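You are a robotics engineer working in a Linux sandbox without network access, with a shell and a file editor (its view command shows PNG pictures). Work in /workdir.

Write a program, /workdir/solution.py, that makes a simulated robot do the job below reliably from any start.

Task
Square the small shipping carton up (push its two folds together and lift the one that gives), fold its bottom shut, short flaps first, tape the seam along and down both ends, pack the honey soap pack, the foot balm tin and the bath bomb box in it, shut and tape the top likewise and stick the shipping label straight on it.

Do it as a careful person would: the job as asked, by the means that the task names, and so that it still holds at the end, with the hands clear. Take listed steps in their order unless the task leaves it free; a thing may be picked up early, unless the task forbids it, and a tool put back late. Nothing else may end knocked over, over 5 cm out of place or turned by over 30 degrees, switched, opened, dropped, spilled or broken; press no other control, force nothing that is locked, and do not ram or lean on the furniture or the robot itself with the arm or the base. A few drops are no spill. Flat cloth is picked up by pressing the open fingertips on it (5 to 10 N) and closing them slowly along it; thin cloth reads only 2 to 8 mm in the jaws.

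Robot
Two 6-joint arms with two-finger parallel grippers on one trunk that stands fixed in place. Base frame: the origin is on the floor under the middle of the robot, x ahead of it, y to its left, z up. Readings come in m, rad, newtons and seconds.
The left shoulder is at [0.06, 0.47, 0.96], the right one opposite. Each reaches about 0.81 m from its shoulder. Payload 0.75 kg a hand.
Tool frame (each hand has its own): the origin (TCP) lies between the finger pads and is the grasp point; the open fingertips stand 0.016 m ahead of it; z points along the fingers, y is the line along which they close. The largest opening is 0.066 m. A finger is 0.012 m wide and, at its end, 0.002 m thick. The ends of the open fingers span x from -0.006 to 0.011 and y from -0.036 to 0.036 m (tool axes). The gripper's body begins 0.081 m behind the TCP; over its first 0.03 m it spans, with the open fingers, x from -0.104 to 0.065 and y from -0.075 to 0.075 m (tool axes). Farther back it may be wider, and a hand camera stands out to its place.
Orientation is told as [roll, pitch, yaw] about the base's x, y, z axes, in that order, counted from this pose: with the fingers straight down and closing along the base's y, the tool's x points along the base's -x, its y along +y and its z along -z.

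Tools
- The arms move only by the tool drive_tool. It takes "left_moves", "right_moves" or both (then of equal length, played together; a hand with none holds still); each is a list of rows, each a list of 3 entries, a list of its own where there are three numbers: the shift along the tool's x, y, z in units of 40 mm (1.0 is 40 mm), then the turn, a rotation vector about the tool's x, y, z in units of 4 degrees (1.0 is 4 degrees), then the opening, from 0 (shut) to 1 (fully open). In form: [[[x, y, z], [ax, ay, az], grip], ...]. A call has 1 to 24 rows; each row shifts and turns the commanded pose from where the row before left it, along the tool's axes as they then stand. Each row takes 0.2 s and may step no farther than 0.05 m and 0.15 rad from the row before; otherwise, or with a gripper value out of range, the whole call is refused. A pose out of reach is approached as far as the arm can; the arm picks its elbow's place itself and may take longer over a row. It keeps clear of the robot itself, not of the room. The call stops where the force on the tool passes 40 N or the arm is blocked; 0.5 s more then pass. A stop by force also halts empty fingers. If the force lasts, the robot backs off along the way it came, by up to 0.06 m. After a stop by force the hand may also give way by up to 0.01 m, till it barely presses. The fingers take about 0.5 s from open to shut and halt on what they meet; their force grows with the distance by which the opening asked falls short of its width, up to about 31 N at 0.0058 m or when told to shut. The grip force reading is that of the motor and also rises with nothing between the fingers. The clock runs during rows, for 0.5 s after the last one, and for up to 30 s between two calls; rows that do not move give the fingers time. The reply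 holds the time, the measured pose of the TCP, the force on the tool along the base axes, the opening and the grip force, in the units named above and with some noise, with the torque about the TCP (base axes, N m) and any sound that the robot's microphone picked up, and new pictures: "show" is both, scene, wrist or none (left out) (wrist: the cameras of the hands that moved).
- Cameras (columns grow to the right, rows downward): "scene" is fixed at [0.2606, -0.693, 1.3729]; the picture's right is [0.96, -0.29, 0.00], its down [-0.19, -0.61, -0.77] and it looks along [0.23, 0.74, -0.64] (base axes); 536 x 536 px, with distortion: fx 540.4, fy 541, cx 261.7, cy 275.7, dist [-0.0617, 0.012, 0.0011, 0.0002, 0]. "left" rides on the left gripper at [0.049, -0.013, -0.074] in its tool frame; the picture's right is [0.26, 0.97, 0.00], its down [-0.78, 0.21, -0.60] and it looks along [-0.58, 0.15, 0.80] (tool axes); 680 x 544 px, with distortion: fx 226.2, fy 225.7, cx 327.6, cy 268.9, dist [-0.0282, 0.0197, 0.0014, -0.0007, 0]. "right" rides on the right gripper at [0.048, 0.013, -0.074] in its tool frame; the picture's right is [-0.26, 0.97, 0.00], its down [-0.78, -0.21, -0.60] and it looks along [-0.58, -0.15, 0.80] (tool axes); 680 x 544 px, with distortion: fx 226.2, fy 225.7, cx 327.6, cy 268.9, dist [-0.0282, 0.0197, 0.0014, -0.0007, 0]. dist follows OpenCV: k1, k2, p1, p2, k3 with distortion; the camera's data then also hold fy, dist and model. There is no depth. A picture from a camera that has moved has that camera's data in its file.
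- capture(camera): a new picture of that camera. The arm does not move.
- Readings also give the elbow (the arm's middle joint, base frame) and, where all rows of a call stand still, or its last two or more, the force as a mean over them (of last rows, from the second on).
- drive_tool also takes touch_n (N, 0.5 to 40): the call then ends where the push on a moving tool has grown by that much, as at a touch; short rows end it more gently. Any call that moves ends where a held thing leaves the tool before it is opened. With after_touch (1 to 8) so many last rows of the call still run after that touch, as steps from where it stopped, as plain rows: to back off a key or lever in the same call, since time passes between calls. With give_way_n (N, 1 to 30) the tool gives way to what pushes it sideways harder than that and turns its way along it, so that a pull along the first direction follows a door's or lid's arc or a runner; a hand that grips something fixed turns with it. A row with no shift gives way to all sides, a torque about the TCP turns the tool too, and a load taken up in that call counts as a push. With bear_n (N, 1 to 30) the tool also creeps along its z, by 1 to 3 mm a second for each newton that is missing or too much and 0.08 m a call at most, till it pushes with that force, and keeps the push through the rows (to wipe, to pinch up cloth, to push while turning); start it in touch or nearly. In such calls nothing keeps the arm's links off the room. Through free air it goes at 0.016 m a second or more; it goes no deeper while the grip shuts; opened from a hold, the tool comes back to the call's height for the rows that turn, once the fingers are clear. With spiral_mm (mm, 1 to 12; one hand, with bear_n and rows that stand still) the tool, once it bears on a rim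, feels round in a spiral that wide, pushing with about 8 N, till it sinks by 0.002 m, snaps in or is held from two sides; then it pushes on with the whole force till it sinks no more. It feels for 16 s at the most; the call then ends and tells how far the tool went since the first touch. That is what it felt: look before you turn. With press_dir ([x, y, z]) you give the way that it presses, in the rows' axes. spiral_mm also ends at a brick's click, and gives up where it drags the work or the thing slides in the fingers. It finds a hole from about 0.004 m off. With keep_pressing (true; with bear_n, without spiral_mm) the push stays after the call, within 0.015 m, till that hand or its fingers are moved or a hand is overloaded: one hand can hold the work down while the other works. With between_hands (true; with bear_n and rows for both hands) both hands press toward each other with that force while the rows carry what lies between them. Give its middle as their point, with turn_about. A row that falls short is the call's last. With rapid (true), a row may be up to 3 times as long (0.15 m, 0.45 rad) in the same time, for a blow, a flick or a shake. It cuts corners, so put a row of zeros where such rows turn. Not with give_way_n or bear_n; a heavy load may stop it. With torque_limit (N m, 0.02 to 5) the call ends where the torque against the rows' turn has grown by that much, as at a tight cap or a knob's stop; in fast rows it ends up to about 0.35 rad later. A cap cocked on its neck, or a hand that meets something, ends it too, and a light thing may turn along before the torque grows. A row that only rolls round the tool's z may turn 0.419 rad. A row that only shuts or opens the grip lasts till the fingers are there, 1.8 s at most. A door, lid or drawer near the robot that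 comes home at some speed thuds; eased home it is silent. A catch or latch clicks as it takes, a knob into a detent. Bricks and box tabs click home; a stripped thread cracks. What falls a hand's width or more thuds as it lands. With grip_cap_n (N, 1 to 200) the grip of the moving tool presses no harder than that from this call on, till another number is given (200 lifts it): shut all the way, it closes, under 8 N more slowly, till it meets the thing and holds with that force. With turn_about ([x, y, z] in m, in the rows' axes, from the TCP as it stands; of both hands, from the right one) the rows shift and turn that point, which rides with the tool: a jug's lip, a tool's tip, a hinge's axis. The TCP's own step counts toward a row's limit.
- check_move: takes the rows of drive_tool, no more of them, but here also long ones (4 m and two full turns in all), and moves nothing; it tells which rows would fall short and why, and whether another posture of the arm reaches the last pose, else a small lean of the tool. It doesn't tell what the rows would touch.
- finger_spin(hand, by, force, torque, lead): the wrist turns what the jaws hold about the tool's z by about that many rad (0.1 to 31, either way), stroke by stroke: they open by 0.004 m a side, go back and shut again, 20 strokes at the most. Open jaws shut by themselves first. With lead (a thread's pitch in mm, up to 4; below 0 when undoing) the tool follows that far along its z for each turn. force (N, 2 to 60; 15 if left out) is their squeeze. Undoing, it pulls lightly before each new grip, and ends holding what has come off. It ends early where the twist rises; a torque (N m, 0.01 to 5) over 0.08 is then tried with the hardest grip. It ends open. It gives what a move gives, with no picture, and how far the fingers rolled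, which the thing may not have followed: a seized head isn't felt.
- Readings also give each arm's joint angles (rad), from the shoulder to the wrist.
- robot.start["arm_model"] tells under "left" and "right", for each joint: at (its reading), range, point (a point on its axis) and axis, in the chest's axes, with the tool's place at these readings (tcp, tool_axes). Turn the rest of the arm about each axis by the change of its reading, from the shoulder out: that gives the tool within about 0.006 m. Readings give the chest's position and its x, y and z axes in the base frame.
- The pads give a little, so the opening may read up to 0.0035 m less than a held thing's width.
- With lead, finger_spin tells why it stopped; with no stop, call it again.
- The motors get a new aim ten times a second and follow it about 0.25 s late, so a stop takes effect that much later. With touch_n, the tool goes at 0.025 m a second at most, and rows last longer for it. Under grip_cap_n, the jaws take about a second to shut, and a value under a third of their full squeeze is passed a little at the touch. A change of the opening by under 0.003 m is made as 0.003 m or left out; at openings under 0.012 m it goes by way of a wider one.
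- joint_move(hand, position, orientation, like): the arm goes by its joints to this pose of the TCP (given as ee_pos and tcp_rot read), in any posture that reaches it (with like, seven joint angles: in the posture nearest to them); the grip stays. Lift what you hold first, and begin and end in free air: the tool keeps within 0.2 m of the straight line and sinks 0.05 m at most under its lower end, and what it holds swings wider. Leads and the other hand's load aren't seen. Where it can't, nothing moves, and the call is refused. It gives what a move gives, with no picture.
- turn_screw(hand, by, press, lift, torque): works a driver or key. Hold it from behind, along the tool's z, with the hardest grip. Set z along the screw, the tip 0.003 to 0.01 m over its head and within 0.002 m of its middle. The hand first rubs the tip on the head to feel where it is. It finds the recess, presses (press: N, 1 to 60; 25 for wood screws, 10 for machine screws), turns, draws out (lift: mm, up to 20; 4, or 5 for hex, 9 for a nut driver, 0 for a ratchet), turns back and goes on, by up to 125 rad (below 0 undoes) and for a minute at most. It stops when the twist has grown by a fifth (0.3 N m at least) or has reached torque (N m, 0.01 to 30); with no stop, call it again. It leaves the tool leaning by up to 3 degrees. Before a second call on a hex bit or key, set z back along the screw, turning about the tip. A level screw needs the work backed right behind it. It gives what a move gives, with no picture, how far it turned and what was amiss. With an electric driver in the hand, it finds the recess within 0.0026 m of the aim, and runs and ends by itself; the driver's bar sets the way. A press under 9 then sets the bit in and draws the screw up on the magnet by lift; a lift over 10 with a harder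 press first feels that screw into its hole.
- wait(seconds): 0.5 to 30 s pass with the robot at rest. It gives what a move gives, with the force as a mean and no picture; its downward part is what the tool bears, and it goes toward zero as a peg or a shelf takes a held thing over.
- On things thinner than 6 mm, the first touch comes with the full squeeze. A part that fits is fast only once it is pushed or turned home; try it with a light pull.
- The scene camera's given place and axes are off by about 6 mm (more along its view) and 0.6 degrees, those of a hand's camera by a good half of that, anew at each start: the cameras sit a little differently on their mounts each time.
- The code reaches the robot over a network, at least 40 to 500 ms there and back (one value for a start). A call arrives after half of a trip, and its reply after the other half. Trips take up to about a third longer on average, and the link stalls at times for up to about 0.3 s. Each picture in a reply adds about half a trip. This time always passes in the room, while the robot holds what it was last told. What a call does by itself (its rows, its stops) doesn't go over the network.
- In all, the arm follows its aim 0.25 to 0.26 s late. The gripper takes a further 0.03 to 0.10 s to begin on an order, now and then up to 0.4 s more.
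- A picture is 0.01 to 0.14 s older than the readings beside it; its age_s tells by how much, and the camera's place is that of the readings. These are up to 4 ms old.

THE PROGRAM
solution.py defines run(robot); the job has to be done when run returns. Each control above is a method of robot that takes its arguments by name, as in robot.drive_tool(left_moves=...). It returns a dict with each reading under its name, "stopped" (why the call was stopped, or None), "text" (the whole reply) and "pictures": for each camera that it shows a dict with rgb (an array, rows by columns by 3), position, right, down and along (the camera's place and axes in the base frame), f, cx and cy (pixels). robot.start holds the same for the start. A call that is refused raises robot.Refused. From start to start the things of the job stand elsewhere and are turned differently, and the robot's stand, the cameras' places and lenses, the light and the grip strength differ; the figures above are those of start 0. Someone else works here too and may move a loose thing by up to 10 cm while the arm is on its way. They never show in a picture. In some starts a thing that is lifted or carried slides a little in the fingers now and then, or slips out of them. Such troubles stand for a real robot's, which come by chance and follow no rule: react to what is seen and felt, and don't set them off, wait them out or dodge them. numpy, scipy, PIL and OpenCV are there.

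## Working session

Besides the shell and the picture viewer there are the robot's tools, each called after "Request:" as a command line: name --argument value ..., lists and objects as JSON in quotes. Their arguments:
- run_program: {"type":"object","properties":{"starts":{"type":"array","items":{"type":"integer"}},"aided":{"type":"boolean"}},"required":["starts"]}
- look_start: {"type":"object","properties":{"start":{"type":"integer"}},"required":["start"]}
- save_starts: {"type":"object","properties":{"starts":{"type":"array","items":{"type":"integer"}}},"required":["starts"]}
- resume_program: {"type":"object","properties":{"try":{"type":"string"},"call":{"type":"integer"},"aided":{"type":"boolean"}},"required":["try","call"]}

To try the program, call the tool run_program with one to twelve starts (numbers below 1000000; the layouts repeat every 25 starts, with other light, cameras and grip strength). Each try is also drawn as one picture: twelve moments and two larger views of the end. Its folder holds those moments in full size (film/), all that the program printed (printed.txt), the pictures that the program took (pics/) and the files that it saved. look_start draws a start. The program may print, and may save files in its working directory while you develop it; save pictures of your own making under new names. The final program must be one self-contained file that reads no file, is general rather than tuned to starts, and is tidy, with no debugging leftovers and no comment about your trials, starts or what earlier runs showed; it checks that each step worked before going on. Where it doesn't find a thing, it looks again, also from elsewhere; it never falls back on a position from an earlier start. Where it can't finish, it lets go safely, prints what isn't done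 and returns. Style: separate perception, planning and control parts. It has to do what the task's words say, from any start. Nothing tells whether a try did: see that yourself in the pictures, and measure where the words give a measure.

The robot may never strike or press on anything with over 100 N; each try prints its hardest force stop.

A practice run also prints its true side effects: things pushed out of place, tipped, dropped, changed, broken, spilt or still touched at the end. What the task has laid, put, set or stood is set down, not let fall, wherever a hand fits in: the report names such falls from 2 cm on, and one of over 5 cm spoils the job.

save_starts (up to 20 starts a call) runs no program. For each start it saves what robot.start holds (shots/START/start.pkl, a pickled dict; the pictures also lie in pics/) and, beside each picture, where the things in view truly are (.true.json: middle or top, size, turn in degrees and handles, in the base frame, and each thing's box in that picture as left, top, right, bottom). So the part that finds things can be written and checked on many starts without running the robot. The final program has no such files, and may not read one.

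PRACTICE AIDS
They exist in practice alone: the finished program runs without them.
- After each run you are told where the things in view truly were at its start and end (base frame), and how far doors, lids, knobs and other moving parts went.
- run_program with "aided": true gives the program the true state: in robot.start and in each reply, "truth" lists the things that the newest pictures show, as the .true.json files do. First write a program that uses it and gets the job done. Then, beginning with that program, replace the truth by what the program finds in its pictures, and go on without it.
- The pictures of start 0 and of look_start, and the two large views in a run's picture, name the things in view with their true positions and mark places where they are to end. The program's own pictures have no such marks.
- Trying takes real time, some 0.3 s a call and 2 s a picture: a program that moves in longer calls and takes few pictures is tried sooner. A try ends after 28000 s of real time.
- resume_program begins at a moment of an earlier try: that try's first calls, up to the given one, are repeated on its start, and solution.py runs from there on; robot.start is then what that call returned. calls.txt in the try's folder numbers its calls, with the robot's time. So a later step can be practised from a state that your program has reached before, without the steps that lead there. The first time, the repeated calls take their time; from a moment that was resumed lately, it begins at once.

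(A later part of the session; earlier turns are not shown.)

```bash
cd /workdir && cat src/e_ctl.py src/f_work.py
```

```text
from d_plan import *

# ======================================================================
# Control: soft arms with friction, driven by compensated joint aims
# ======================================================================

STIFFNESS = np.array([80.0, 240.0, 250.0, 72.0, 180.0, 31.0])
FRICTION = np.array([0.22, 0.15, 0.3, 0.15, 0.1, 0.3]) * DEG
FRICTION_PER_LOAD = np.array([0.0, 0.075, 0.03, 0.0, 0.0, 0.0]) * DEG
SAG_PER_LOAD = np.array([0.0, 0.14, 0.16, 0.0, 0.0, 0.0]) * DEG
LINK_WEIGHTS = (9.8, 9.0, 4.9)
SETTLED = np.array([0.15, 0.15, 0.25, 0.4, 0.4, 0.6]) * DEG
GIVE = 0.002
ROWS_PER_CALL = 24

# What a hand bears: the weight (N), and where it acts in tool axes.
GUN_HALF_LIFTED = 2.0, np.array([0.05, 0.0, 0.0])
GUN_LIFTED = 4.5, np.array([0.065, 0.0, 0.05])
GOODS_WEIGHT = 0.8


def joint_torques(points, lines, force, at):
    return (lines * np.cross(at - points, force)).sum(1)


class Arm:
    """One arm: where it is meant to be, and the command that keeps it there."""

    def __init__(self, hand, reading):
        self.hand = hand
        self.linkage = self.drawing = Linkage(hand)
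        self.load = None
        self.read(reading)
        self.rest_here(OPEN)

    def read(self, reading):
        self.q = np.delete(reading[self.hand + "_joint angles"], 2)
        self.width = reading[self.hand + "_grip_width"]
        self.force = np.array(reading[self.hand + "_ft_force"])

    def rest_here(self, width):
        self.aim, self.pose = self.q.copy(), self.now.but(width=width)
        self.sense, self.trim = np.zeros(6), np.zeros(6)
        self.sent, self.known = self.drawing.forward(self.q), False

    def calibrate(self, linkage):
        self.linkage = linkage
        self.pose = linkage.forward(self.aim).but(width=self.pose.width)

    @property
    def now(self):
        return self.linkage.forward(self.q).but(width=self.width)

    @property
    def lag(self):
        return self.pose.p - self.now.p

    def blocks(self):
        return arm_blocks(self.linkage, self.q, self.width)

    def give(self, way):
        """How far the hand yields along a direction to each newton."""
        points, lines, p, _ = self.linkage.chain(self.aim)
        return (joint_torques(points, lines, way, p) ** 2 / STIFFNESS).sum()

    def command(self):
        """The pose to command so that the arm comes to rest at its aim and pushes as asked, and its joint angles."""
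        points, lines, p, R = self.linkage.chain(self.aim)
        masses = (points[2], points[3], p - 0.11 * R[:, 2])
        own = sum(joint_torques(points, lines, -w * Z, at) * (np.arange(6) < n)
                  for w, at, n in zip(LINK_WEIGHTS, masses, (2, 3, 6)))
        outer = joint_torques(points, lines, -self.pose.push, p)
        if self.load is not None:
            outer += joint_torques(points, lines, -self.load[0] * Z, p + R @ self.load[1])
        friction = FRICTION + FRICTION_PER_LOAD * np.abs(own + outer)
        q = self.aim - SAG_PER_LOAD * own - outer / STIFFNESS + self.sense * friction + self.trim
        return self.drawing.forward(q), q

    def advance(self, pose, q):
        step = q - self.aim
        self.sense = np.clip(self.sense + step / (0.15 * DEG), -1, 1)
        self.trim = self.trim * np.exp(-np.abs(step[:3]).sum() / 0.5)
        self.aim, self.pose = q, pose

    def row(self, pose):
        """Advance the aim to a nearby pose; the drive_tool row that does so."""
        q = self.linkage.nearest(pose, self.aim)
        if q is None or np.abs(q - self.aim).max() > 1.2:
            raise Failed(f"the {self.hand} hand cannot reach {pose.p.round(3)}")
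        self.advance(pose, q)
        wanted, sent = self.command()[0], self.sent
        shift, twist = (wanted.p - sent.p) @ sent.R, turn_vector(sent.R.T @ wanted.R)
        f = min(1.0, 0.049 / (np.linalg.norm(shift) + 1e-9), 0.148 / (np.linalg.norm(twist) + 1e-9))
        self.sent = Pose(sent.p + sent.R @ shift * f, sent.R @ turn(twist * f))
        return [(shift * f / 0.04).tolist(), (twist * f / DEG / 4).tolist(), float(np.clip(pose.width / OPEN, 0, 1))]

    def correct(self):
        """Shift the command by what the joints lack; whether any did."""
        lack = self.aim - self.q
        off = np.abs(lack) > SETTLED
        self.trim = self.trim + lack * off * np.where(lack * self.sense < 0, 0.6, 1.0)
        self.sense = np.where(off, np.sign(lack), self.sense)
        return off.any()


class Control:
    """Moves the two hands through poses."""

    def __init__(self, robot):
        self.robot = robot
        self.arm = {hand: Arm(hand, robot.start) for hand in HANDS}
        self.rips = 0

    def take(self, reading, hands):
        for arm in self.arm.values():
            arm.read(reading)
        self.rips += str(reading.get("heard")).count("rip")
        if reading["stopped"]:
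            for hand in hands:
                self.arm[hand].rest_here(self.arm[hand].pose.width)
            raise Failed("a move was stopped: " + reading["stopped"])

    def follow(self, step=0.02, angle=0.1, hold=0, **ways):
        """Take the hands through equally many poses in straight pieces, and stay for so many rows."""
        ways = {hand: way if isinstance(way, list) else [way] for hand, way in ways.items()}
        before = {hand: copy.copy(self.arm[hand]) for hand in ways}
        rows = {hand: [] for hand in ways}
        try:
            for poses in zip(*ways.values()):
                pieces = {hand: (self.arm[hand].pose, pose) for hand, pose in zip(ways, poses)}
                count = max(1, *(int(np.ceil(size - 1e-6)) for a, b in pieces.values() for size in (
                    (np.linalg.norm(b.p - a.p) + GIVE * np.linalg.norm(b.push - a.push)) / step,
                    np.linalg.norm(turn_vector(a.R.T @ b.R)) / angle)))
                for hand, (a, b) in pieces.items():
                    rows[hand] += [self.arm[hand].row(a.toward(b, (i + 1) / count)) for i in range(count)]
        except Failed:
            for hand, arm in before.items():
                vars(self.arm[hand]).update(vars(arm))
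            raise
        for hand in ways:
            rows[hand] += [self.arm[hand].row(self.arm[hand].pose) for _ in range(hold)]
        for first in range(0, len(rows[hand]), ROWS_PER_CALL):
            part = {hand + "_moves": moves[first:first + ROWS_PER_CALL] for hand, moves in rows.items()}
            self.take(self.robot.drive_tool(**part), ways)

    def steer(self, way, **ways):
        """Follow poses against a resistance along a direction, and push more or less so that the hands keep to them."""
        before = np.array([self.arm[hand].lag @ way for hand in ways])
        extra = np.zeros(len(ways))
        for poses in zip(*ways.values()):
            for _ in range(2):
                self.follow(step=0.008, hold=1, **{hand: pose.but(push=pose.push + more * way)
                                                   for hand, pose, more in zip(ways, poses, extra)})
                late = [self.arm[hand].lag @ way for hand in ways] - before
                extra = np.clip(extra + 0.8 * late / [self.arm[hand].give(way) for hand in ways], -5, 5)
                if np.abs(late).max() < 0.004:
                    break
            if any(abs(self.arm[hand].lag[2]) > 0.018 for hand in ways):
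                raise Failed("a hand has met something on its way")

    def grip(self, **widths):
        self.follow(hold=3, **{hand: self.arm[hand].pose.but(width=width) for hand, width in widths.items()})

    def settle(self, *hands):
        """In free air, work off what sag and friction have left."""
        for _ in range(2):
            late = {hand: self.arm[hand].pose for hand in hands if self.arm[hand].correct()}
            if late:
                self.follow(hold=1, **late)

    def press(self, way_on=0.015, **pushes):
        """Go on along each added push until the hand bears on something with it, by way_on at most; how far each went."""
        starts = {hand: self.arm[hand].pose for hand in pushes}
        gone = dict.fromkeys(pushes, 0.0)
        for _ in range(5):
            self.follow(step=0.008, hold=1, **{hand: starts[hand].but(gone[hand] * unit(push), push=starts[hand].push + push)
                                               for hand, push in pushes.items()})
            wanted = {hand: min(gone[hand] - self.arm[hand].lag @ unit(push), way_on) for hand, push in pushes.items()}
            if all(abs(wanted[hand] - gone[hand]) < 0.001 for hand in pushes):
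                break
            gone = wanted
        return {hand: self.arm[hand].pose.p - starts[hand].p for hand in pushes}

    def wait(self, seconds):
        self.take(self.robot.wait(seconds=seconds), ())

    def swing(self, hand, q):
        """Go by the joints, through free air; this also tells the robot's command afresh."""
        arm = self.arm[hand]
        before = copy.copy(arm)
        arm.trim = np.zeros(6)
        arm.advance(arm.linkage.forward(q).but(width=arm.pose.width), q)
        arm.sent, command = arm.command()
        try:
            reading = self.robot.joint_move(
                hand=hand, position=arm.sent.p.tolist(), like=np.insert(command, 2, 0.0).tolist(),
                orientation=Rotation.from_matrix(arm.sent.R @ FINGERS_DOWN).as_euler("xyz").tolist())
        except self.robot.Refused as refusal:
            vars(arm).update(vars(before))
            raise Failed(f"a move was refused: {refusal}")
        arm.known = True
        self.take(reading, [hand])

    def picture(self, camera):
        """A new picture, and the joint readings of the arm that carries its camera."""
        picture = self.robot.capture(camera=camera)["pictures"][camera]
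        return picture, self.arm[camera].q.copy() if camera in HANDS else None
from e_ctl import *

# ======================================================================
# Seeing, planning and moving together: the means that all steps share
# ======================================================================

UNSEEN = np.array([box((172, 1000), (-1000, 1000), (700, 850)), box((600, 1000), (-800, 300), (700, 1020))])
CAMERAS = ("scene",) + HANDS
FOLDING_AZIMUTHS = (-25, -35, -45, -55, -65, -75, -85)
PACKING_AZIMUTHS = (-15, -30, -45, -60, -75, -90)


class Worker:
    """Keeps track of the things, of what the hands hold (in tool axes) and of which hands must not be moved."""

    def __init__(self, robot):
        self.control, self.world, self.plan = Control(robot), World(), None
        self.arm = self.control.arm
        self.held, self.busy, self.unparked = {}, set(), set(GOODS_NAMES)
        self.folding_station = self.packing_station = self.views = None

    @property
    def carton(self):
        return self.world.carton

    def note(self, thing):
        self.world.things[thing.name] = thing
        return thing

    def arm_space(self, hand):
        """The blocks of an arm and of what it holds."""
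        load = self.held[hand].carried(ORIGIN, self.arm[hand].now).bulk() if hand in self.held else NOTHING
        return np.concatenate([self.arm[hand].blocks(), load])

    def on_table(self, but=None):
        away = {but, LABEL.name} | {thing.name for thing in self.held.values()}
        return np.concatenate([thing.bulk() for name, thing in self.world.things.items() if name not in away])

    def travel(self, hand, q):
        """Swing an arm through free air to a posture; the other arm gives way if it is idle."""
        arm, other = self.arm[hand], OTHER[hand]
        held = self.held[hand].bulk() if hand in self.held else NOTHING
        if other not in self.busy and clearance(sweep(arm.linkage, q, q, OPEN, held), self.arm_space(other)) < 0.015:
            self.rest(other)
        room = [UNSEEN, TRUNK[:1]] if self.plan is None else [TABLE_TOP, self.plan.fixed, self.on_table()]
        for posture in route(arm.linkage, arm.aim, q, arm.pose.width, np.concatenate(room + [self.arm_space(other)]), held):
            self.control.swing(hand, posture)

    def rest(self, *hands):
        for hand in hands:
            if np.abs(self.arm[hand].aim - REST).max() > 0.01:
                self.travel(hand, REST)

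    def look(self, *cameras):
        self.control.wait(0.5)
        arms = np.concatenate([arm.blocks() for arm in self.arm.values()])
        return [self.world.view(arms, camera, *self.control.picture(camera)) for camera in cameras]

    def looks_around(self, hands):
        """Views from one survey posture after another."""
        for q in SURVEY:
            for hand in hands:
                self.travel(hand, q)
                yield from self.look(hand)
                self.rest(hand) if self.plan else None

    def survey(self):
        """Look at the table from many sides, to correct the arms and cameras and to find everything."""
        self.rest(*HANDS)
        views = self.look(*CAMERAS)
        for hand in HANDS:
            views += self.looks_around([hand])
            self.rest(hand)
        missing = self.world.survey(views)
        if missing:
            raise Failed("not found: " + ", ".join(missing))
        self.plan = Planner(self.world)
        for hand in HANDS:
            self.arm[hand].calibrate(self.plan.linkage[hand])
        self.choose_stations()

    def choose_stations(self):
        """Where the carton is to stand for its short flaps and for packing, once the goods are out of the way."""
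        cleared = copy.copy(self.world)
        cleared.things = {name: thing for name, thing in self.world.things.items() if name not in GOODS_NAMES}
        plan, tube = Planner(cleared), Carton().bent(0, 90).standing(np.array([0.39, -0.02]), -50)
        self.folding_station = plan.station(tube, plan.short_flaps, FOLDING_AZIMUTHS)[0]
        open_box = self.folding_station.folded(range(4), 90).upended().folded([RIGHT, LEFT], SPLAYED)
        self.packing_station = plan.station(open_box.placed(self.folding_station.middle, -50), plan.packing, PACKING_AZIMUTHS)[0]

    def watch(self, point):
        """Views of a point from the scene camera and from both hands, the idle ones brought up to it."""
        for hand in HANDS:
            if hand not in self.busy and hand not in self.held:
                stroke = self.plan.watch(hand, point, np.concatenate([self.on_table(), self.arm_space(OTHER[hand])]))
                if stroke.room > 0:
                    self.begin(stroke, settle=False)
        return self.look(*CAMERAS)

    def find(self, *guesses):
        """A thing that is expected in one of these states, looked for from more and more places."""
        views = self.watch(self.note(guesses[0]).middle)
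        more = self.looks_around([hand for hand in HANDS if hand not in self.busy and hand not in self.held])
        while (found := locate(guesses, views)) is None:
            added = list(itertools.islice(more, 2))
            if not added:
                raise Failed(f"the {guesses[0].name} is not to be found")
            views += added
        self.views = views
        return self.note(found)

    def begin(self, stroke, settle=True):
        """Bring the hands to where a stroke and its partner begin."""
        if stroke.partner is not None and stroke.partner.hand not in self.busy:
            self.begin(stroke.partner)
            if stroke.partner.partner is not None:
                return
        hand, arm, start = stroke.hand, self.arm[stroke.hand], stroke.way[0]
        if np.abs(arm.aim - stroke.postures[0]).max() > 0.15 or not arm.known:
            self.travel(hand, stroke.postures[0])
        self.control.follow(**{hand: start.but(width=arm.pose.width if hand in self.held else None)})
        if settle:
            self.control.settle(hand)

    def make_way(self, stroke):
        """Get an idle arm out of the space that a stroke needs."""
        if stroke.room <= 0:
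            raise Failed("the work is out of reach")
        self.rest(*(hand for hand in HANDS if hand not in stroke.hands | self.busy
                    and clearance(self.arm_space(hand), stroke.swept) < 0.025))

    def ready(self, name, planning):
        """Bring the hands to the start of a stroke on a thing, and correct the stroke by a look from there."""
        for _ in range(4):
            thing = self.world.things[name]
            stroke = planning(thing)
            self.make_way(stroke)
            self.begin(stroke)
            seen = confirm(thing, self.look(*CAMERAS))
            if seen is None:
                self.find(thing)
            elif (stroke := planning(self.note(seen))).room > 0:
                self.begin(stroke)
                return stroke
        raise Failed(f"the {name} does not stay in reach")

    def follow(self, stroke, part, **options):
        """Take a hand along a part of its stroke, and its partner along the same part."""
        self.control.follow(**{one.hand: one.way[part] for one in (stroke, stroke.partner) if one}, **options)

    def take(self, name, planning):
        """Grip one of the goods and lift it; the stroke that goes on from there."""
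        stroke = self.ready(name, planning)
        hand, (_, grip, lifted) = stroke.hand, stroke.way[:3]
        self.control.follow(step=0.01, **{hand: grip})
        self.control.grip(**{hand: 0.0})
        self.check_grip(hand, lifted.width - 0.004)
        self.held[hand] = stroke.places[0].carried(grip, ORIGIN)
        self.arm[hand].load = GOODS_WEIGHT, np.zeros(3)
        return stroke

    def check_grip(self, hand, width):
        if not -0.006 < self.arm[hand].width - width < 0.004:
            raise Failed(f"the {hand} hand does not hold what it should")

    def let_go(self, hand, width):
        self.control.grip(**{hand: width})
        self.held.pop(hand, None)
        self.arm[hand].load = None

    def move_good(self, name, planning):
        stroke = self.take(name, planning)
        hand, way = stroke.hand, stroke.way
        self.control.follow(**{hand: [pose.but(width=0.0) for pose in way[2:-2]]})
        self.check_grip(hand, way[-1].width - 0.004)
        self.control.settle(hand)
        self.control.follow(step=0.01, **{hand: way[-2].but(width=0.0)})
        self.let_go(hand, way[-1].width + 0.003)
        self.control.follow(**{hand: way[-1].but(width=way[-1].width + 0.003)})
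        return self.note(stroke.places[-1])

    def parking(self, good):
        return self.plan.parking(good, self.packing_station, self.unparked)

    def parked(self, good):
        arrangement = self.plan.arrangement(self.packing_station)
        return self.plan.packing_in(good, self.packing_station, arrangement, self.unparked).room > ENOUGH / 2

    def park(self, name):
        """Put one of the goods aside on the table."""
        for _ in range(3):
            if self.parked(self.find(self.move_good(name, self.parking).resting())):
                return

    def clear_table(self):
        """Put the goods aside, the leftmost first, unless they lie as well where they are."""
        for good in sorted((thing for name, thing in self.world.things.items() if name in GOODS_NAMES), key=lambda one: -one.p[1]):
            stroke = self.parking(good)
            if stroke.room > 0 and not (self.parked(good) and np.linalg.norm(good.p[:2] - ASIDE) <
                                        np.linalg.norm(stroke.places[-1].p[:2] - ASIDE) + 0.04):
                self.park(good.name)
            self.unparked.discard(good.name)

    def pinch(self, *strokes):
        """Close the hands on the flaps that they stand over."""
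        self.control.follow(step=0.01, **{stroke.hand: stroke.way[1] for stroke in strokes})
        self.control.grip(**{stroke.hand: 0.0 for stroke in strokes})

    def lug(self, stroke):
        """Move the carton, or its flaps, by one pinch or by two."""
        strokes = [one for one in (stroke, stroke.partner) if one]
        self.pinch(*strokes)
        self.control.follow(step=0.012, angle=0.06, hold=2,
                            **{one.hand: [pose.but(width=0.0) for pose in one.way[2:-1]] for one in strokes})
        self.control.grip(**{one.hand: PINCH_OPENING for one in strokes})
        self.follow(stroke, -1)

    def drag(self, stroke):
        hand, way = stroke.hand, stroke.way
        self.control.follow(step=0.01, **{hand: way[1]})
        found = self.control.press(**{hand: -7 * Z})[hand]
        pull = 3 * (way[-2].p - way[1].p) / max(0.02, np.linalg.norm(way[-2].p - way[1].p))
        self.control.follow(step=0.01, angle=0.04, **{hand: [pose.but(found, push=pull - 7 * Z) for pose in way[2:-1]]})
        self.control.follow(**{hand: self.arm[hand].now.but(0.05 * Z, OPEN)})

    def clamp(self, stroke):
        """Move the shut carton between the two hands."""
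        self.follow(stroke, slice(1, 3), step=0.008, hold=2)
        self.follow(stroke, slice(3, -2), step=0.012, angle=0.07, hold=1)
        self.follow(stroke, slice(-2, None), step=0.01)

    def bring(self, work, azimuths, goal=None):
        """Move the carton until a piece of work can be done where it is, by way of a goal if one is given."""
        for attempt in range(7):
            room = self.plan.room_for(self.carton, work)
            arrived = goal is not None and apart(spot_of(self.carton), spot_of(goal)) < 0.012
            if room > (0.0 if arrived or attempt > 3 else ENOUGH):
                return
            if goal is None or arrived:
                goal, most = self.plan.station(self.carton, work, azimuths)
                if most <= max(room + 0.002, 0.0):
                    break
            stroke = self.ready("carton", lambda carton: self.plan.moving(carton, carton.placed(goal.middle, goal.azimuth)))
            (self.drag if self.carton.flat else self.clamp if self.carton.shut else self.lug)(stroke)
            self.find(stroke.places[-1], self.carton)
        if self.plan.room_for(self.carton, work) <= 0:
            raise Failed("the carton cannot be brought into reach")
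```

```bash
cd /workdir && cat dev/devjob.py dev/dry.py dev/mock.py dev/ed.py dev/lg.sh dev/lk.py dev/st.py; cat solution.py
```

```text
"""the real Job with logging against the truth, checkpoints and a stop"""
import sys,os,glob,pickle,time,traceback,warnings; warnings.filterwarnings('ignore')
sys.path.insert(0,'/workdir/dev')
from tr import truth
import f_work,g_job,c_see,e_ctl
from g_job import *
_log=open('log.txt','a',buffering=1)
def log(*a): print(*a,file=_log)
def mm(v): return '['+' '.join('%.0f'%x for x in np.atleast_1d(v)*1e3)+']'
def ints(v): return '['+' '.join('%.0f'%x for x in np.atleast_1d(v))+']'
LIMIT=2400
TRACE=set()
class Spy:
    where=None
    def __init__(s,robot): s.robot=robot; s.start=robot.start; s.Refused=robot.Refused; s.n=0; s.time=robot.start['time']; s.truth={}; s.last=robot.start
    def __getattr__(s,name):
        def call(**k):
            r=getattr(s.robot,name)(**k); s.n+=1
            if 'time' in r: s.time=r['time']; s.last=r
            if s.time-s.start['time']>LIMIT: raise RuntimeError('dev time limit')
            if name=='capture': s.truth.update(truth(r.get('truth')))
            else: s.truth={}
            if r.get('heard'): log('      heard',r['heard'],'#%d'%s.n,s.where(r) if s.where else '')
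            if r.get('stopped'): log('      STOP',r['stopped'][:90],'#%d'%s.n,*(f"{h}{mm(r[h+'_ee_pos'])} F{ints(r[h+'_ft_force'])}" for h in HANDS))
            return r
        return call
NAMES={'tape gun':'blue tape gun','label':'shipping label'}
def against(thing,T):
    if thing is None: return 'None'
    if thing.name!='carton':
        t=T.get(NAMES.get(thing.name,thing.name)); p=thing.p+(thing.R@[-.1415,.0505,0] if thing.name==GUN.name else 0)
        o=f'{thing.name[:9]} {mm(p)} {azimuth_of(thing.R[:,0]):.0f}'
        return o+(f" err{mm(p-t['centre'])} yaw {t['yaw']} tilt {t['tilt']}" if t else '')
    o=f'carton {mm(thing.middle)} az{thing.azimuth:.1f} {ints(thing.angles[:5])}'
    C=thing.blocks().mean(1); W=[np.array(t['centre']) for k,t in T.items() if k=='C' or k.endswith(' wall')]
    if W:
        E=np.array([C[np.linalg.norm(C[:4]-w,axis=1).argmin()]-w for w in W]); o+=f' err{mm(E.mean(0))}~{np.linalg.norm(E-E.mean(0),axis=1).max()*1e3:.0f}'
        A={}
        for k,t in T.items():
            if k.endswith(' flap'):
                H=[thing.wall(i)[0]+s*HINGE_HEIGHT[i]*thing.R[:,2] for s in (1,-1) for i in range(4)]
                A[int(np.linalg.norm(np.array(H)-t['pivot'],axis=1).argmin())]=t['now']
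        g=lambda r:' '.join('%.0f'%A[i] if i in A else '?' for i in r)
        o+=f" true fold {T.get('C left wall',{}).get('now','?')} [{g(range(4))}] [{g(range(4,8))}] yaw {T.get('C',{}).get('yaw','?')} tilt {T.get('C',{}).get('tilt','?')}"
    return o
class DevControl(Control):
    verbose=False
    def tell(s,tag,hands):
        o=f'    {tag} #{s.robot.n}'
        for h in hands:
            a=s.arm[h]; o+=f' {h[0].upper()}{mm(a.now.p)} lag{mm(a.lag)} a{np.linalg.norm(turn_vector(a.now.R.T@a.pose.R))/DEG:.1f} w{a.width*1e3:.1f} F{ints(a.force)}'
        log(o)
    def follow(s,step=0.02,angle=0.1,hold=0,**ways):
        f=sys._getframe(1)
        while f.f_code.co_name in ('follow','grip','pinch') : f=f.f_back
        name=f.f_code.co_name; e_ctl.ROWS_PER_CALL=2 if name+'/2' in TRACE else 24
        if name in TRACE and all(isinstance(w,list) for w in ways.values()):
            for k,poses in enumerate(zip(*ways.values())):
                super().follow(step,angle,0,**dict(zip(ways,poses))); s.tell(f'  {name}.{k}',ways); s.job.peek()
            return
        super().follow(step,angle,hold,**ways)
        if name=='steer':
            if name in TRACE: s.tell('  steer '+' '.join(ints(s.arm[h].pose.push) for h in ways),ways); s.job.peek()
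        elif name not in ('begin','settle','press'): s.tell(f'{name}:{f.f_lineno}',ways)
    def press(s,*a,**k):
        r=super().press(*a,**k); s.tell('press '+' '.join(mm(v) for v in r.values()),k); return r
class DevJob(Job):
    def __init__(s,robot):
        f_work.Control=DevControl; super().__init__(Spy(robot)); s.spy=s.control.robot
        s.control.job=s
        def where(r):
            if 'right' not in s.held: return ''
            g=s.held['right'].carried(ORIGIN,s.arm['right'].linkage.forward(np.delete(r['right_joint angles'],2)))
            return 'roller'+mm((g.p-seam_point(s.carton))@s.carton.R)
        s.spy.where=where
        def wrap_(mod,name):
            real=getattr(c_see,name)
            def call(*a):
                t0=time.process_time(); r=real(*a); views=a[-1]
                shown=r.carried(ORIGIN,a[1]) if name=='gun_in_view' else r
                log(f'  {name} #{s.spy.n} t{s.spy.time:.0f}',against(shown,s.spy.truth),'' if r is None else f'agree {agreement(shown,views):.2f}',f'{time.process_time()-t0:.0f}s')
                if r is None: log('     expected',against(a[0][0] if name=='locate' else a[0],s.spy.truth))
                with open('looks.pkl','ab') as f: pickle.dump((name,s.spy.n,a[:-1],[(v.camera,v.q,v.call,v.table_hue,v.known) for v in views],s.world.rig.errors,dict(s.spy.truth),r),f)
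                return r
            setattr(mod,name,call)
        wrap_(f_work,'locate'); wrap_(f_work,'confirm'); wrap_(g_job,'gun_in_view')
    def peek(s,camera='scene'):
        s.spy.capture(camera=camera); log('        ',against(s.carton,s.spy.truth).split(' err')[-1],*[against(t.carried(ORIGIN,s.arm[h].now),s.spy.truth) for h,t in s.held.items()])
    def set_roller(s,leg):
        r=super().set_roller(leg); log('    roller in hand',mm(s.held['right'].p)); s.peek(); return r
    def hook(s,side):
        super().hook(side); log('  flap seen at',s.carton.flap(side)); s.save(s.k)
    def look(s,*cameras):
        views=super().look(*cameras)
        for k,v in enumerate(views): v.call=s.spy.n-len(views)+1+k
        return views
    def survey(s):
        super().survey(); T=truth(s.spy.start.get('truth'))
        for t in s.world.things.values(): log('  ',against(t,T))
        log('   edge %.2f leaflet'%-s.world.margin(np.array([0.0,-0.1,0])),mm(s.world.leaflet.p),'offsets',(s.world.rig.errors[[*range(6),*range(18,24)]]/DEG).round(1),'seal',mm(s.folding_station.middle[:2]),round(s.folding_station.azimuth),'pack',mm(s.packing_station.middle[:2]),round(s.packing_station.azimuth))
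    def ready(s,name,planning):
        k=super().ready(name,planning); log(f'  ready for {sys._getframe(1).f_code.co_name} #{s.spy.n} {k.hand} room {k.room*1e3:.0f}',(f'to {mm(k.places[-1].middle)} {azimuth_of(k.places[-1].R[:,0]):.0f}' if k.places else '')); s.save(s.k); return k
    def find(s,*g):
        r=super().find(*g); s.save(s.k); return r
    def save(s,k):
        state={n:v for n,v in vars(s).items() if n not in ('control','spy','views')}
        with open('state.pkl','ab') as f: pickle.dump((s.spy.n,s.spy.time,s.spy.last['right_ee_pos'],s.spy.last['left_ee_pos'],k,state),f)
    def restore(s):
        st=s.spy.start
        for name in sorted(glob.glob('/workdir/runs/*/state.pkl'),reverse=True):
            hit=None
            with open(name,'rb') as f:
                while True:
                    try: n,t,r,l,k,state=pickle.load(f)
                    except Exception: break
                    if -0.06<st['time']-t<8 and np.allclose(r,st['right_ee_pos'],atol=1e-3) and np.allclose(l,st['left_ee_pos'],atol=1e-3): hit=n,k,state
            if hit:
                n,k,state=hit; vars(s).update(state); s.control.arm=s.arm; [setattr(t,'shape',GUN.shape) for t in s.world.things.values() if t.name==GUN.name]; s.spy.n=n; s.plan=Planner(s.world); log('restored',name,n,k); return k
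        raise RuntimeError('no checkpoint')
def go(robot,stop=None,tries=2,job=DevJob,limit=2400,trace=()):
    global LIMIT; LIMIT=limit; TRACE.update(trace)
    j=job(robot); first=j.restore() if robot.start['time']>0 else 0; words=''
    try:
        for k,(words,step) in list(enumerate(j.steps()))[first:]:
            j.k=k
            if k: j.save(k)
            if k==stop: break
            log(f'== {k} {words} #{j.spy.n} t{j.spy.time:.0f} cpu{time.process_time():.0f}')
            for attempt in range(tries):
                try:
                    if attempt: j.recover()
                    step(); break
                except Failed as e:
                    log('!! FAILED',e,' < '.join(f'{x.name}:{x.lineno}' for x in traceback.extract_tb(e.__traceback__)[:0:-1]),f'#{j.spy.n}')
            else: print('gave up at',words); break
        log(f'== end #{j.spy.n} t{j.spy.time:.0f} cpu{time.process_time():.0f}')
    except Exception: log(traceback.format_exc()); print('crash at',words)
"""kinematic dry run of the whole job with belief as perception"""
import sys; sys.path.insert(0,'/workdir/dev')
from mock import *
from worlds import world
import f_work,g_job,traceback
from g_job import *
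def f(c): return f'({c.middle[0]*100:.0f},{c.middle[1]*100:.0f}'+(f',{c.azimuth:.0f})' if c.name=='carton' else ')')
class Dry(Job):
    def look(s,*c): s.control.robot.pics+=len(c); return []
    def survey(s):
        s.rest(*HANDS); s.world=world(s.layout); s.plan=Planner(s.world); s.choose_stations()
    def check_grip(s,*a): pass
    def move_good(s,name,p): r=super().move_good(name,p); s.log.append(name[:2]+f(r)); return r
    def drag(s,k): super().drag(k); s.log.append('drag'+f(k.places[-1]))
    def lug(s,k): super().lug(k); s.log.append(('two' if k.partner else 'lug')+f(k.places[-1]))
    def clamp(s,k): super().clamp(k); s.log.append('clamp'+f(k.places[-1]))
f_work.locate=lambda g,v:g[0]; f_work.confirm=lambda t,v:t; g_job.gun_in_view=lambda g,h,v:g
def one(n):
    m=Mock(n); j=Dry(m); m.control=j.control; j.layout=n; j.log=[]; t0=time.time()
    try:
        for words,step in j.steps():
            t1=time.time(); step(); j.log.append('|'+(f'{time.time()-t1:.0f}s' if time.time()-t1>15 else ''))
        res='OK'
    except Exception as e:
        res=f'FAIL {words}: {e} '+'<'.join(f'{x.name}:{x.lineno}' for x in traceback.extract_tb(e.__traceback__)[:0:-1])+' carton'+f(j.carton)
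    pickle.dump((j.world,j.arrangement,j.folding_station,j.packing_station),open(f'/tmp/w{n}.pkl','wb'))
    print(n,res,f'cpu {time.time()-t0:.0f} sim {m.t:.0f}','S'+f(j.folding_station),'P'+f(j.packing_station),'' if 'Q' in sys.argv else ' '.join(j.log),flush=True)
if __name__=='__main__':
    import multiprocessing as mp
    mp.Pool(2).map(one,[int(a) for a in sys.argv[1:] if a.isdigit()] or range(25),1)
"""kinematic stand-in for the robot: no physics, start pictures only"""
import sys,pickle; sys.path.insert(0,'/workdir/dev')
from tr import *
from e_ctl import *
class Mock:
    class Refused(Exception): pass
    def __init__(s,start):
        s.start=pickle.load(open(f'/workdir/shots/{start%25}/start.pkl','rb')); s.t=0; s.calls=0; s.pics=0
        s.q={h:np.delete(s.start[h+'_joint angles'],2) for h in HANDS}; s.w={h:OPEN for h in HANDS}; s.L={h:Linkage(h) for h in HANDS}
        s.cmd={h:s.L[h].forward(s.q[h]) for h in HANDS}; s.control=None
    def reply(s):
        r={'stopped':None,'text':'','time':s.t}; s.calls+=1
        for h in HANDS:
            q=s.control.arm[h].aim if s.control else s.q[h]
            r[h+'_joint angles']=np.insert(q,2,0).tolist(); r[h+'_grip_width']=s.w[h]; r[h+'_ft_force']=[0,0,0]; r[h+'_grasp_force']=0
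        return r
    def drive_tool(s,**k):
        n={len(k[h+'_moves']) for h in HANDS if h+'_moves' in k}; assert len(n)==1 and 1<=min(n)<=24,n
        for h in HANDS:
            for sh,tw,g in k.get(h+'_moves',[]):
                assert np.linalg.norm(sh)*0.04<=0.05 and np.linalg.norm(tw)*4*DEG<=0.15 and 0<=g<=1
                c=s.cmd[h]; s.cmd[h]=c=Pose(c.p+c.R@np.array(sh)*0.04,c.R@turn(np.array(tw)*4*DEG)); s.w[h]=g*OPEN
                q=s.L[h].nearest(c,s.q[h])
                if q is None: print('   mock: command out of reach',h,c.p)
                else: s.q[h]=q
        s.t+=0.2*min(n)+0.8; return s.reply()
    def joint_move(s,hand,position,orientation,like):
        s.q[hand]=np.delete(like,2); s.cmd[hand]=s.L[hand].forward(s.q[hand]); s.t+=2.5; return s.reply()
    def wait(s,seconds): s.t+=seconds; return s.reply()
    def capture(s,camera): s.pics+=1; return {'pictures':s.start['pictures']}
def sub(p,a,b):
    p='/workdir/'+p; s=open(p).read(); assert s.count(a)==1,(p,a,s.count(a)); open(p,'w').write(s.replace(a,b))
def cut(p,first,upto,new):
    p='/workdir/'+p; s=open(p).read(); assert s.count(first)==1,(first,s.count(first)); a=s.index(first); b=s.index(upto,a) if upto else len(s); open(p,'w').write(s[:a]+new+s[b:])
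def stub(args):
    open('/workdir/solution.py','w').write(f'''import os,sys
os.environ['OMP_NUM_THREADS']=os.environ['OPENBLAS_NUM_THREADS']='1'
sys.path.insert(0,'/workdir/dev')
import devjob
def run(robot): devjob.go(robot,{args})
''')
#!/bin/sh
# lg.sh run [from] : log with the peek lines joined and shortened
sed -n "/${2:-restored\\|== 0}/,\$p" /workdir/runs/$1*/log.txt | sed -e ':a;N;$!ba;s/\n         */ | /g' | sed -e 's/true fold//; s/ tilt 90//; s/fold_long_flaps/long/; s/fold_short_flaps/short/; s/^  *//; s/-0\b/0/g' | cut -c1-${3:-220}
"""looks of a run: load(run) -> list of dict(name,call,args,views(),truth,result)"""
import sys; sys.path.insert(0,'/workdir/dev')
from st import *
from PIL import Image
import os,re
def load(run):
    d=sorted(glob.glob(f'/workdir/runs/{run}*'))[0]+'/'; out=[]
    with open(d+'looks.pkl','rb') as f:
        while True:
            try: name,n,args,vs,errors,T,r=pickle.load(f)
            except EOFError: break
            out.append(dict(name=name,call=n,args=args,vs=vs,errors=errors,truth=T,result=r,dir=d))
    order=sorted({v[2] for o in out for v in o['vs']})
    files=sorted(glob.glob(d+'pics/*.png'),key=lambda p:int(os.path.basename(p).split('_')[0]))
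    caps=[int(l.split()[0]) for l in open(d+'calls.txt') if l.split()[-1]=='capture']
    files=files[-len(caps):] if len(files)>=len(caps) else files
    m=dict(zip(caps[-len(files):],files))
    for o in out: o['files']=[m.get(v[2]) for v in o['vs']]
    return out
def views(o):
    rig=Rig(); rig.errors=o['errors']; V=[]
    for (cam,q,call,hue,*known),f in zip(o['vs'],o['files']):
        assert cam in f,(cam,f)
        j=json.load(open(f[:-4]+'.json')); j=j.get('camera',j) if isinstance(j.get('camera'),dict) else j
        j['rgb']=np.array(Image.open(f).convert('RGB')); v=rig.place(View(cam,j,q,hue)); v.rgb=j['rgb']; v.known=known[0] if known else {}; V.append(v)
    return V
def at(L,call): return [o for o in L if o['call']==call][-1]
"""load checkpoints of a run"""
import sys; sys.path.insert(0,'/workdir/dev')
from tr import *
from g_job import *
def states(run):
    out=[]
    with open(sorted(glob.glob(f'/workdir/runs/{run}*'))[0]+'/state.pkl','rb') as f:
        while True:
            try: out.append(pickle.load(f))
            except EOFError: return out
def state(run,call=None):
    S=states(run); return (S[-1] if call is None else [s for s in S if s[0]==call][-1])[-1]
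import os,sys
os.environ['OMP_NUM_THREADS']=os.environ['OPENBLAS_NUM_THREADS']='1'
sys.path.insert(0,'/workdir/dev')
import devjob
def run(robot): devjob.go(robot,tries=1,limit=1500,trace=['label','dab'])
```

```bash
cd /workdir && grep -n "heard\|press\|roller in hand\|gun_in_view" runs/068_start2/log.txt | sed -n 1,45p | cut -c1-200
```

```text
9:  gun_in_view #624 t827 tape gun [568 -239 1115] -157 err[4 2 -9] yaw -154.0 tilt 78 agree 0.54 0s
13:    press [0 0 4] #646 L[374 -34 934] lag[0 1 1] a0.4 w29.8 F[-0 0 12]
16:    press [-18 15 -0] #656 R[571 -193 1054] lag[-0 -1 -3] a2.2 w21.8 F[6 -2 -4]
17:    roller in hand [176 22 94]
19:      heard rip #659 roller[129 -1 -47]
20:      heard rip #660 roller[128 -0 -36]
21:      heard rip #664 roller[127 1 -1]
24:    press [0 0 -8] #667 R[542 -171 1122] lag[1 -0 1] a0.5 w21.8 F[0 -1 2]
25:    roller in hand [174 22 93]
27:      heard rip #669 roller[104 -2 11]
28:      heard rip #671 roller[81 -1 12]
29:      heard rip #673 roller[63 -0 13]
33:    press [0 0 2] #687 L[503 -44 914] lag[-3 -1 0] a0.8 w45.8 F[2 -2 7]
34:      heard rip #688 roller[47 0 13]
35:      heard rip #690 roller[28 1 12]
36:      heard rip #692 roller[9 1 13]
37:      heard rip #694 roller[-9 1 15]
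38:      heard rip #696 roller[-29 1 15]
39:      heard rip #698 roller[-55 2 16]
40:      heard rip #699 roller[-69 1 15]
41:      heard rip #700 roller[-82 1 15]
44:    press [17 -14 0] #707 R[232 86 1047] lag[-0 1 -1] a1.6 w21.8 F[-3 6 -3]
45:    roller in hand [167 28 89]
47:      heard rip #709 roller[-129 1 -15]
48:      heard rip #711 roller[-128 2 -32]
50:      heard snap #722 roller[-188 -0 32]
```

```bash
cd /workdir && sed -n 16,52p runs/068_start2/log.txt | cut -c1-220; sed -n 655,724p runs/068_start2/calls.txt | awk '{printf "%s ", $0; if (NR%6==0) print ""}' | head -5
```

```text
    press [-18 15 -0] #656 R[571 -193 1054] lag[-0 -1 -3] a2.2 w21.8 F[6 -2 -4]
    roller in hand [176 22 94]
         [0 0 -3]~1 true fold 90.7 [91 91 97 96] [0 ? ? 0] yaw -40.0 tilt 90 tape gun [588 -207 993] 140 err[12 -2 -6] yaw 145.0 tilt 89
      heard rip #659 roller[129 -1 -47]
      heard rip #660 roller[128 -0 -36]
      heard rip #664 roller[127 1 -1]
    tape:183 #664 R[569 -190 1110] lag[2 -4 -3] a2.1 w22.1 F[3 -3 -5]
    set_roller:165 #665 R[542 -169 1131] lag[2 -2 -1] a0.6 w21.8 F[4 1 -4]
    press [0 0 -8] #667 R[542 -171 1122] lag[1 -0 1] a0.5 w21.8 F[0 -1 2]
    roller in hand [174 22 93]
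         [0 0 -2]~1 true fold 90.8 [91 91 97 96] [0 ? ? 0] yaw -40.0 tilt 90 tape gun [560 -187 1065] 146 err[13 -4 -2] yaw 145.0 tilt 90
      heard rip #669 roller[104 -2 11]
      heard rip #671 roller[81 -1 12]
      heard rip #673 roller[63 -0 13]
    tape:185 #674 R[493 -129 1125] lag[-2 1 1] a0.7 w21.8 F[2 -0 5]
    tape:187 #677 L[355 -17 1010] lag[-0 -0 -0] a0.2 w65.9 F[2 -2 1]
    tape:190 #685 L[504 -44 915] lag[-3 -1 -3] a0.9 w45.1 F[0 -1 1]
    press [0 0 2] #687 L[503 -44 914] lag[-3 -1 0] a0.8 w45.8 F[2 -2 7]
      heard rip #688 roller[47 0 13]
      heard rip #690 roller[28 1 12]
      heard rip #692 roller[9 1 13]
      heard rip #694 roller[-9 1 15]
      heard rip #696 roller[-29 1 15]
      heard rip #698 roller[-55 2 16]
      heard rip #699 roller[-69 1 15]
      heard rip #700 roller[-82 1 15]
    tape:192 #702 R[338 -0 1123] lag[0 -1 2] a0.5 w21.8 F[0 -0 1]
    set_roller:165 #703 R[214 100 1043] lag[1 1 2] a0.6 w21.8 F[-0 1 -3]
    press [17 -14 0] #707 R[232 86 1047] lag[-0 1 -1] a1.6 w21.8 F[-3 6 -3]
    roller in hand [167 28 89]
         [3 -2 -2]~1 true fold 90.8 [91 91 97 96] [0 ? -0 ?] yaw -40.0 tilt 90 tape gun [272 52 1036] -40 err[3 6 12] yaw -40.0 tilt 91
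      heard rip #709 roller[-129 1 -15]
      heard rip #711 roller[-128 2 -32]
    tape:193 #714 R[233 87 993] lag[-1 -1 -2] a1.6 w22.1 F[-3 2 -1]
      heard snap #722 roller[-188 -0 32]
    tape:194 #723 R[282 46 1149] lag[-1 1 -2] a0.3 w21.8 F[-1 1 -4]
    tape:195 #726 L[514 -28 955] lag[-0 -1 -3] a0.5 w45.1 F[0 1 -2]
655 865.4 s drive_tool 656 866.5 s drive_tool 657 866.8 s capture 658 868.0 s drive_tool 659 869.2 s drive_tool 660 870.3 s drive_tool 
661 871.5 s drive_tool 662 872.6 s drive_tool 663 873.9 s drive_tool 664 874.9 s drive_tool 665 877.2 s drive_tool 666 878.6 s drive_tool 
667 879.8 s drive_tool 668 880.0 s capture 669 881.3 s drive_tool 670 882.4 s drive_tool 671 883.6 s drive_tool 672 884.8 s drive_tool 
673 885.9 s drive_tool 674 886.9 s drive_tool 675 888.1 s drive_tool 676 889.3 s drive_tool 677 890.4 s drive_tool 678 892.5 s joint_move 
679 893.8 s joint_move 680 894.9 s drive_tool 681 896.2 s drive_tool 682 897.3 s drive_tool 683 898.5 s drive_tool 684 899.6 s drive_tool 
```

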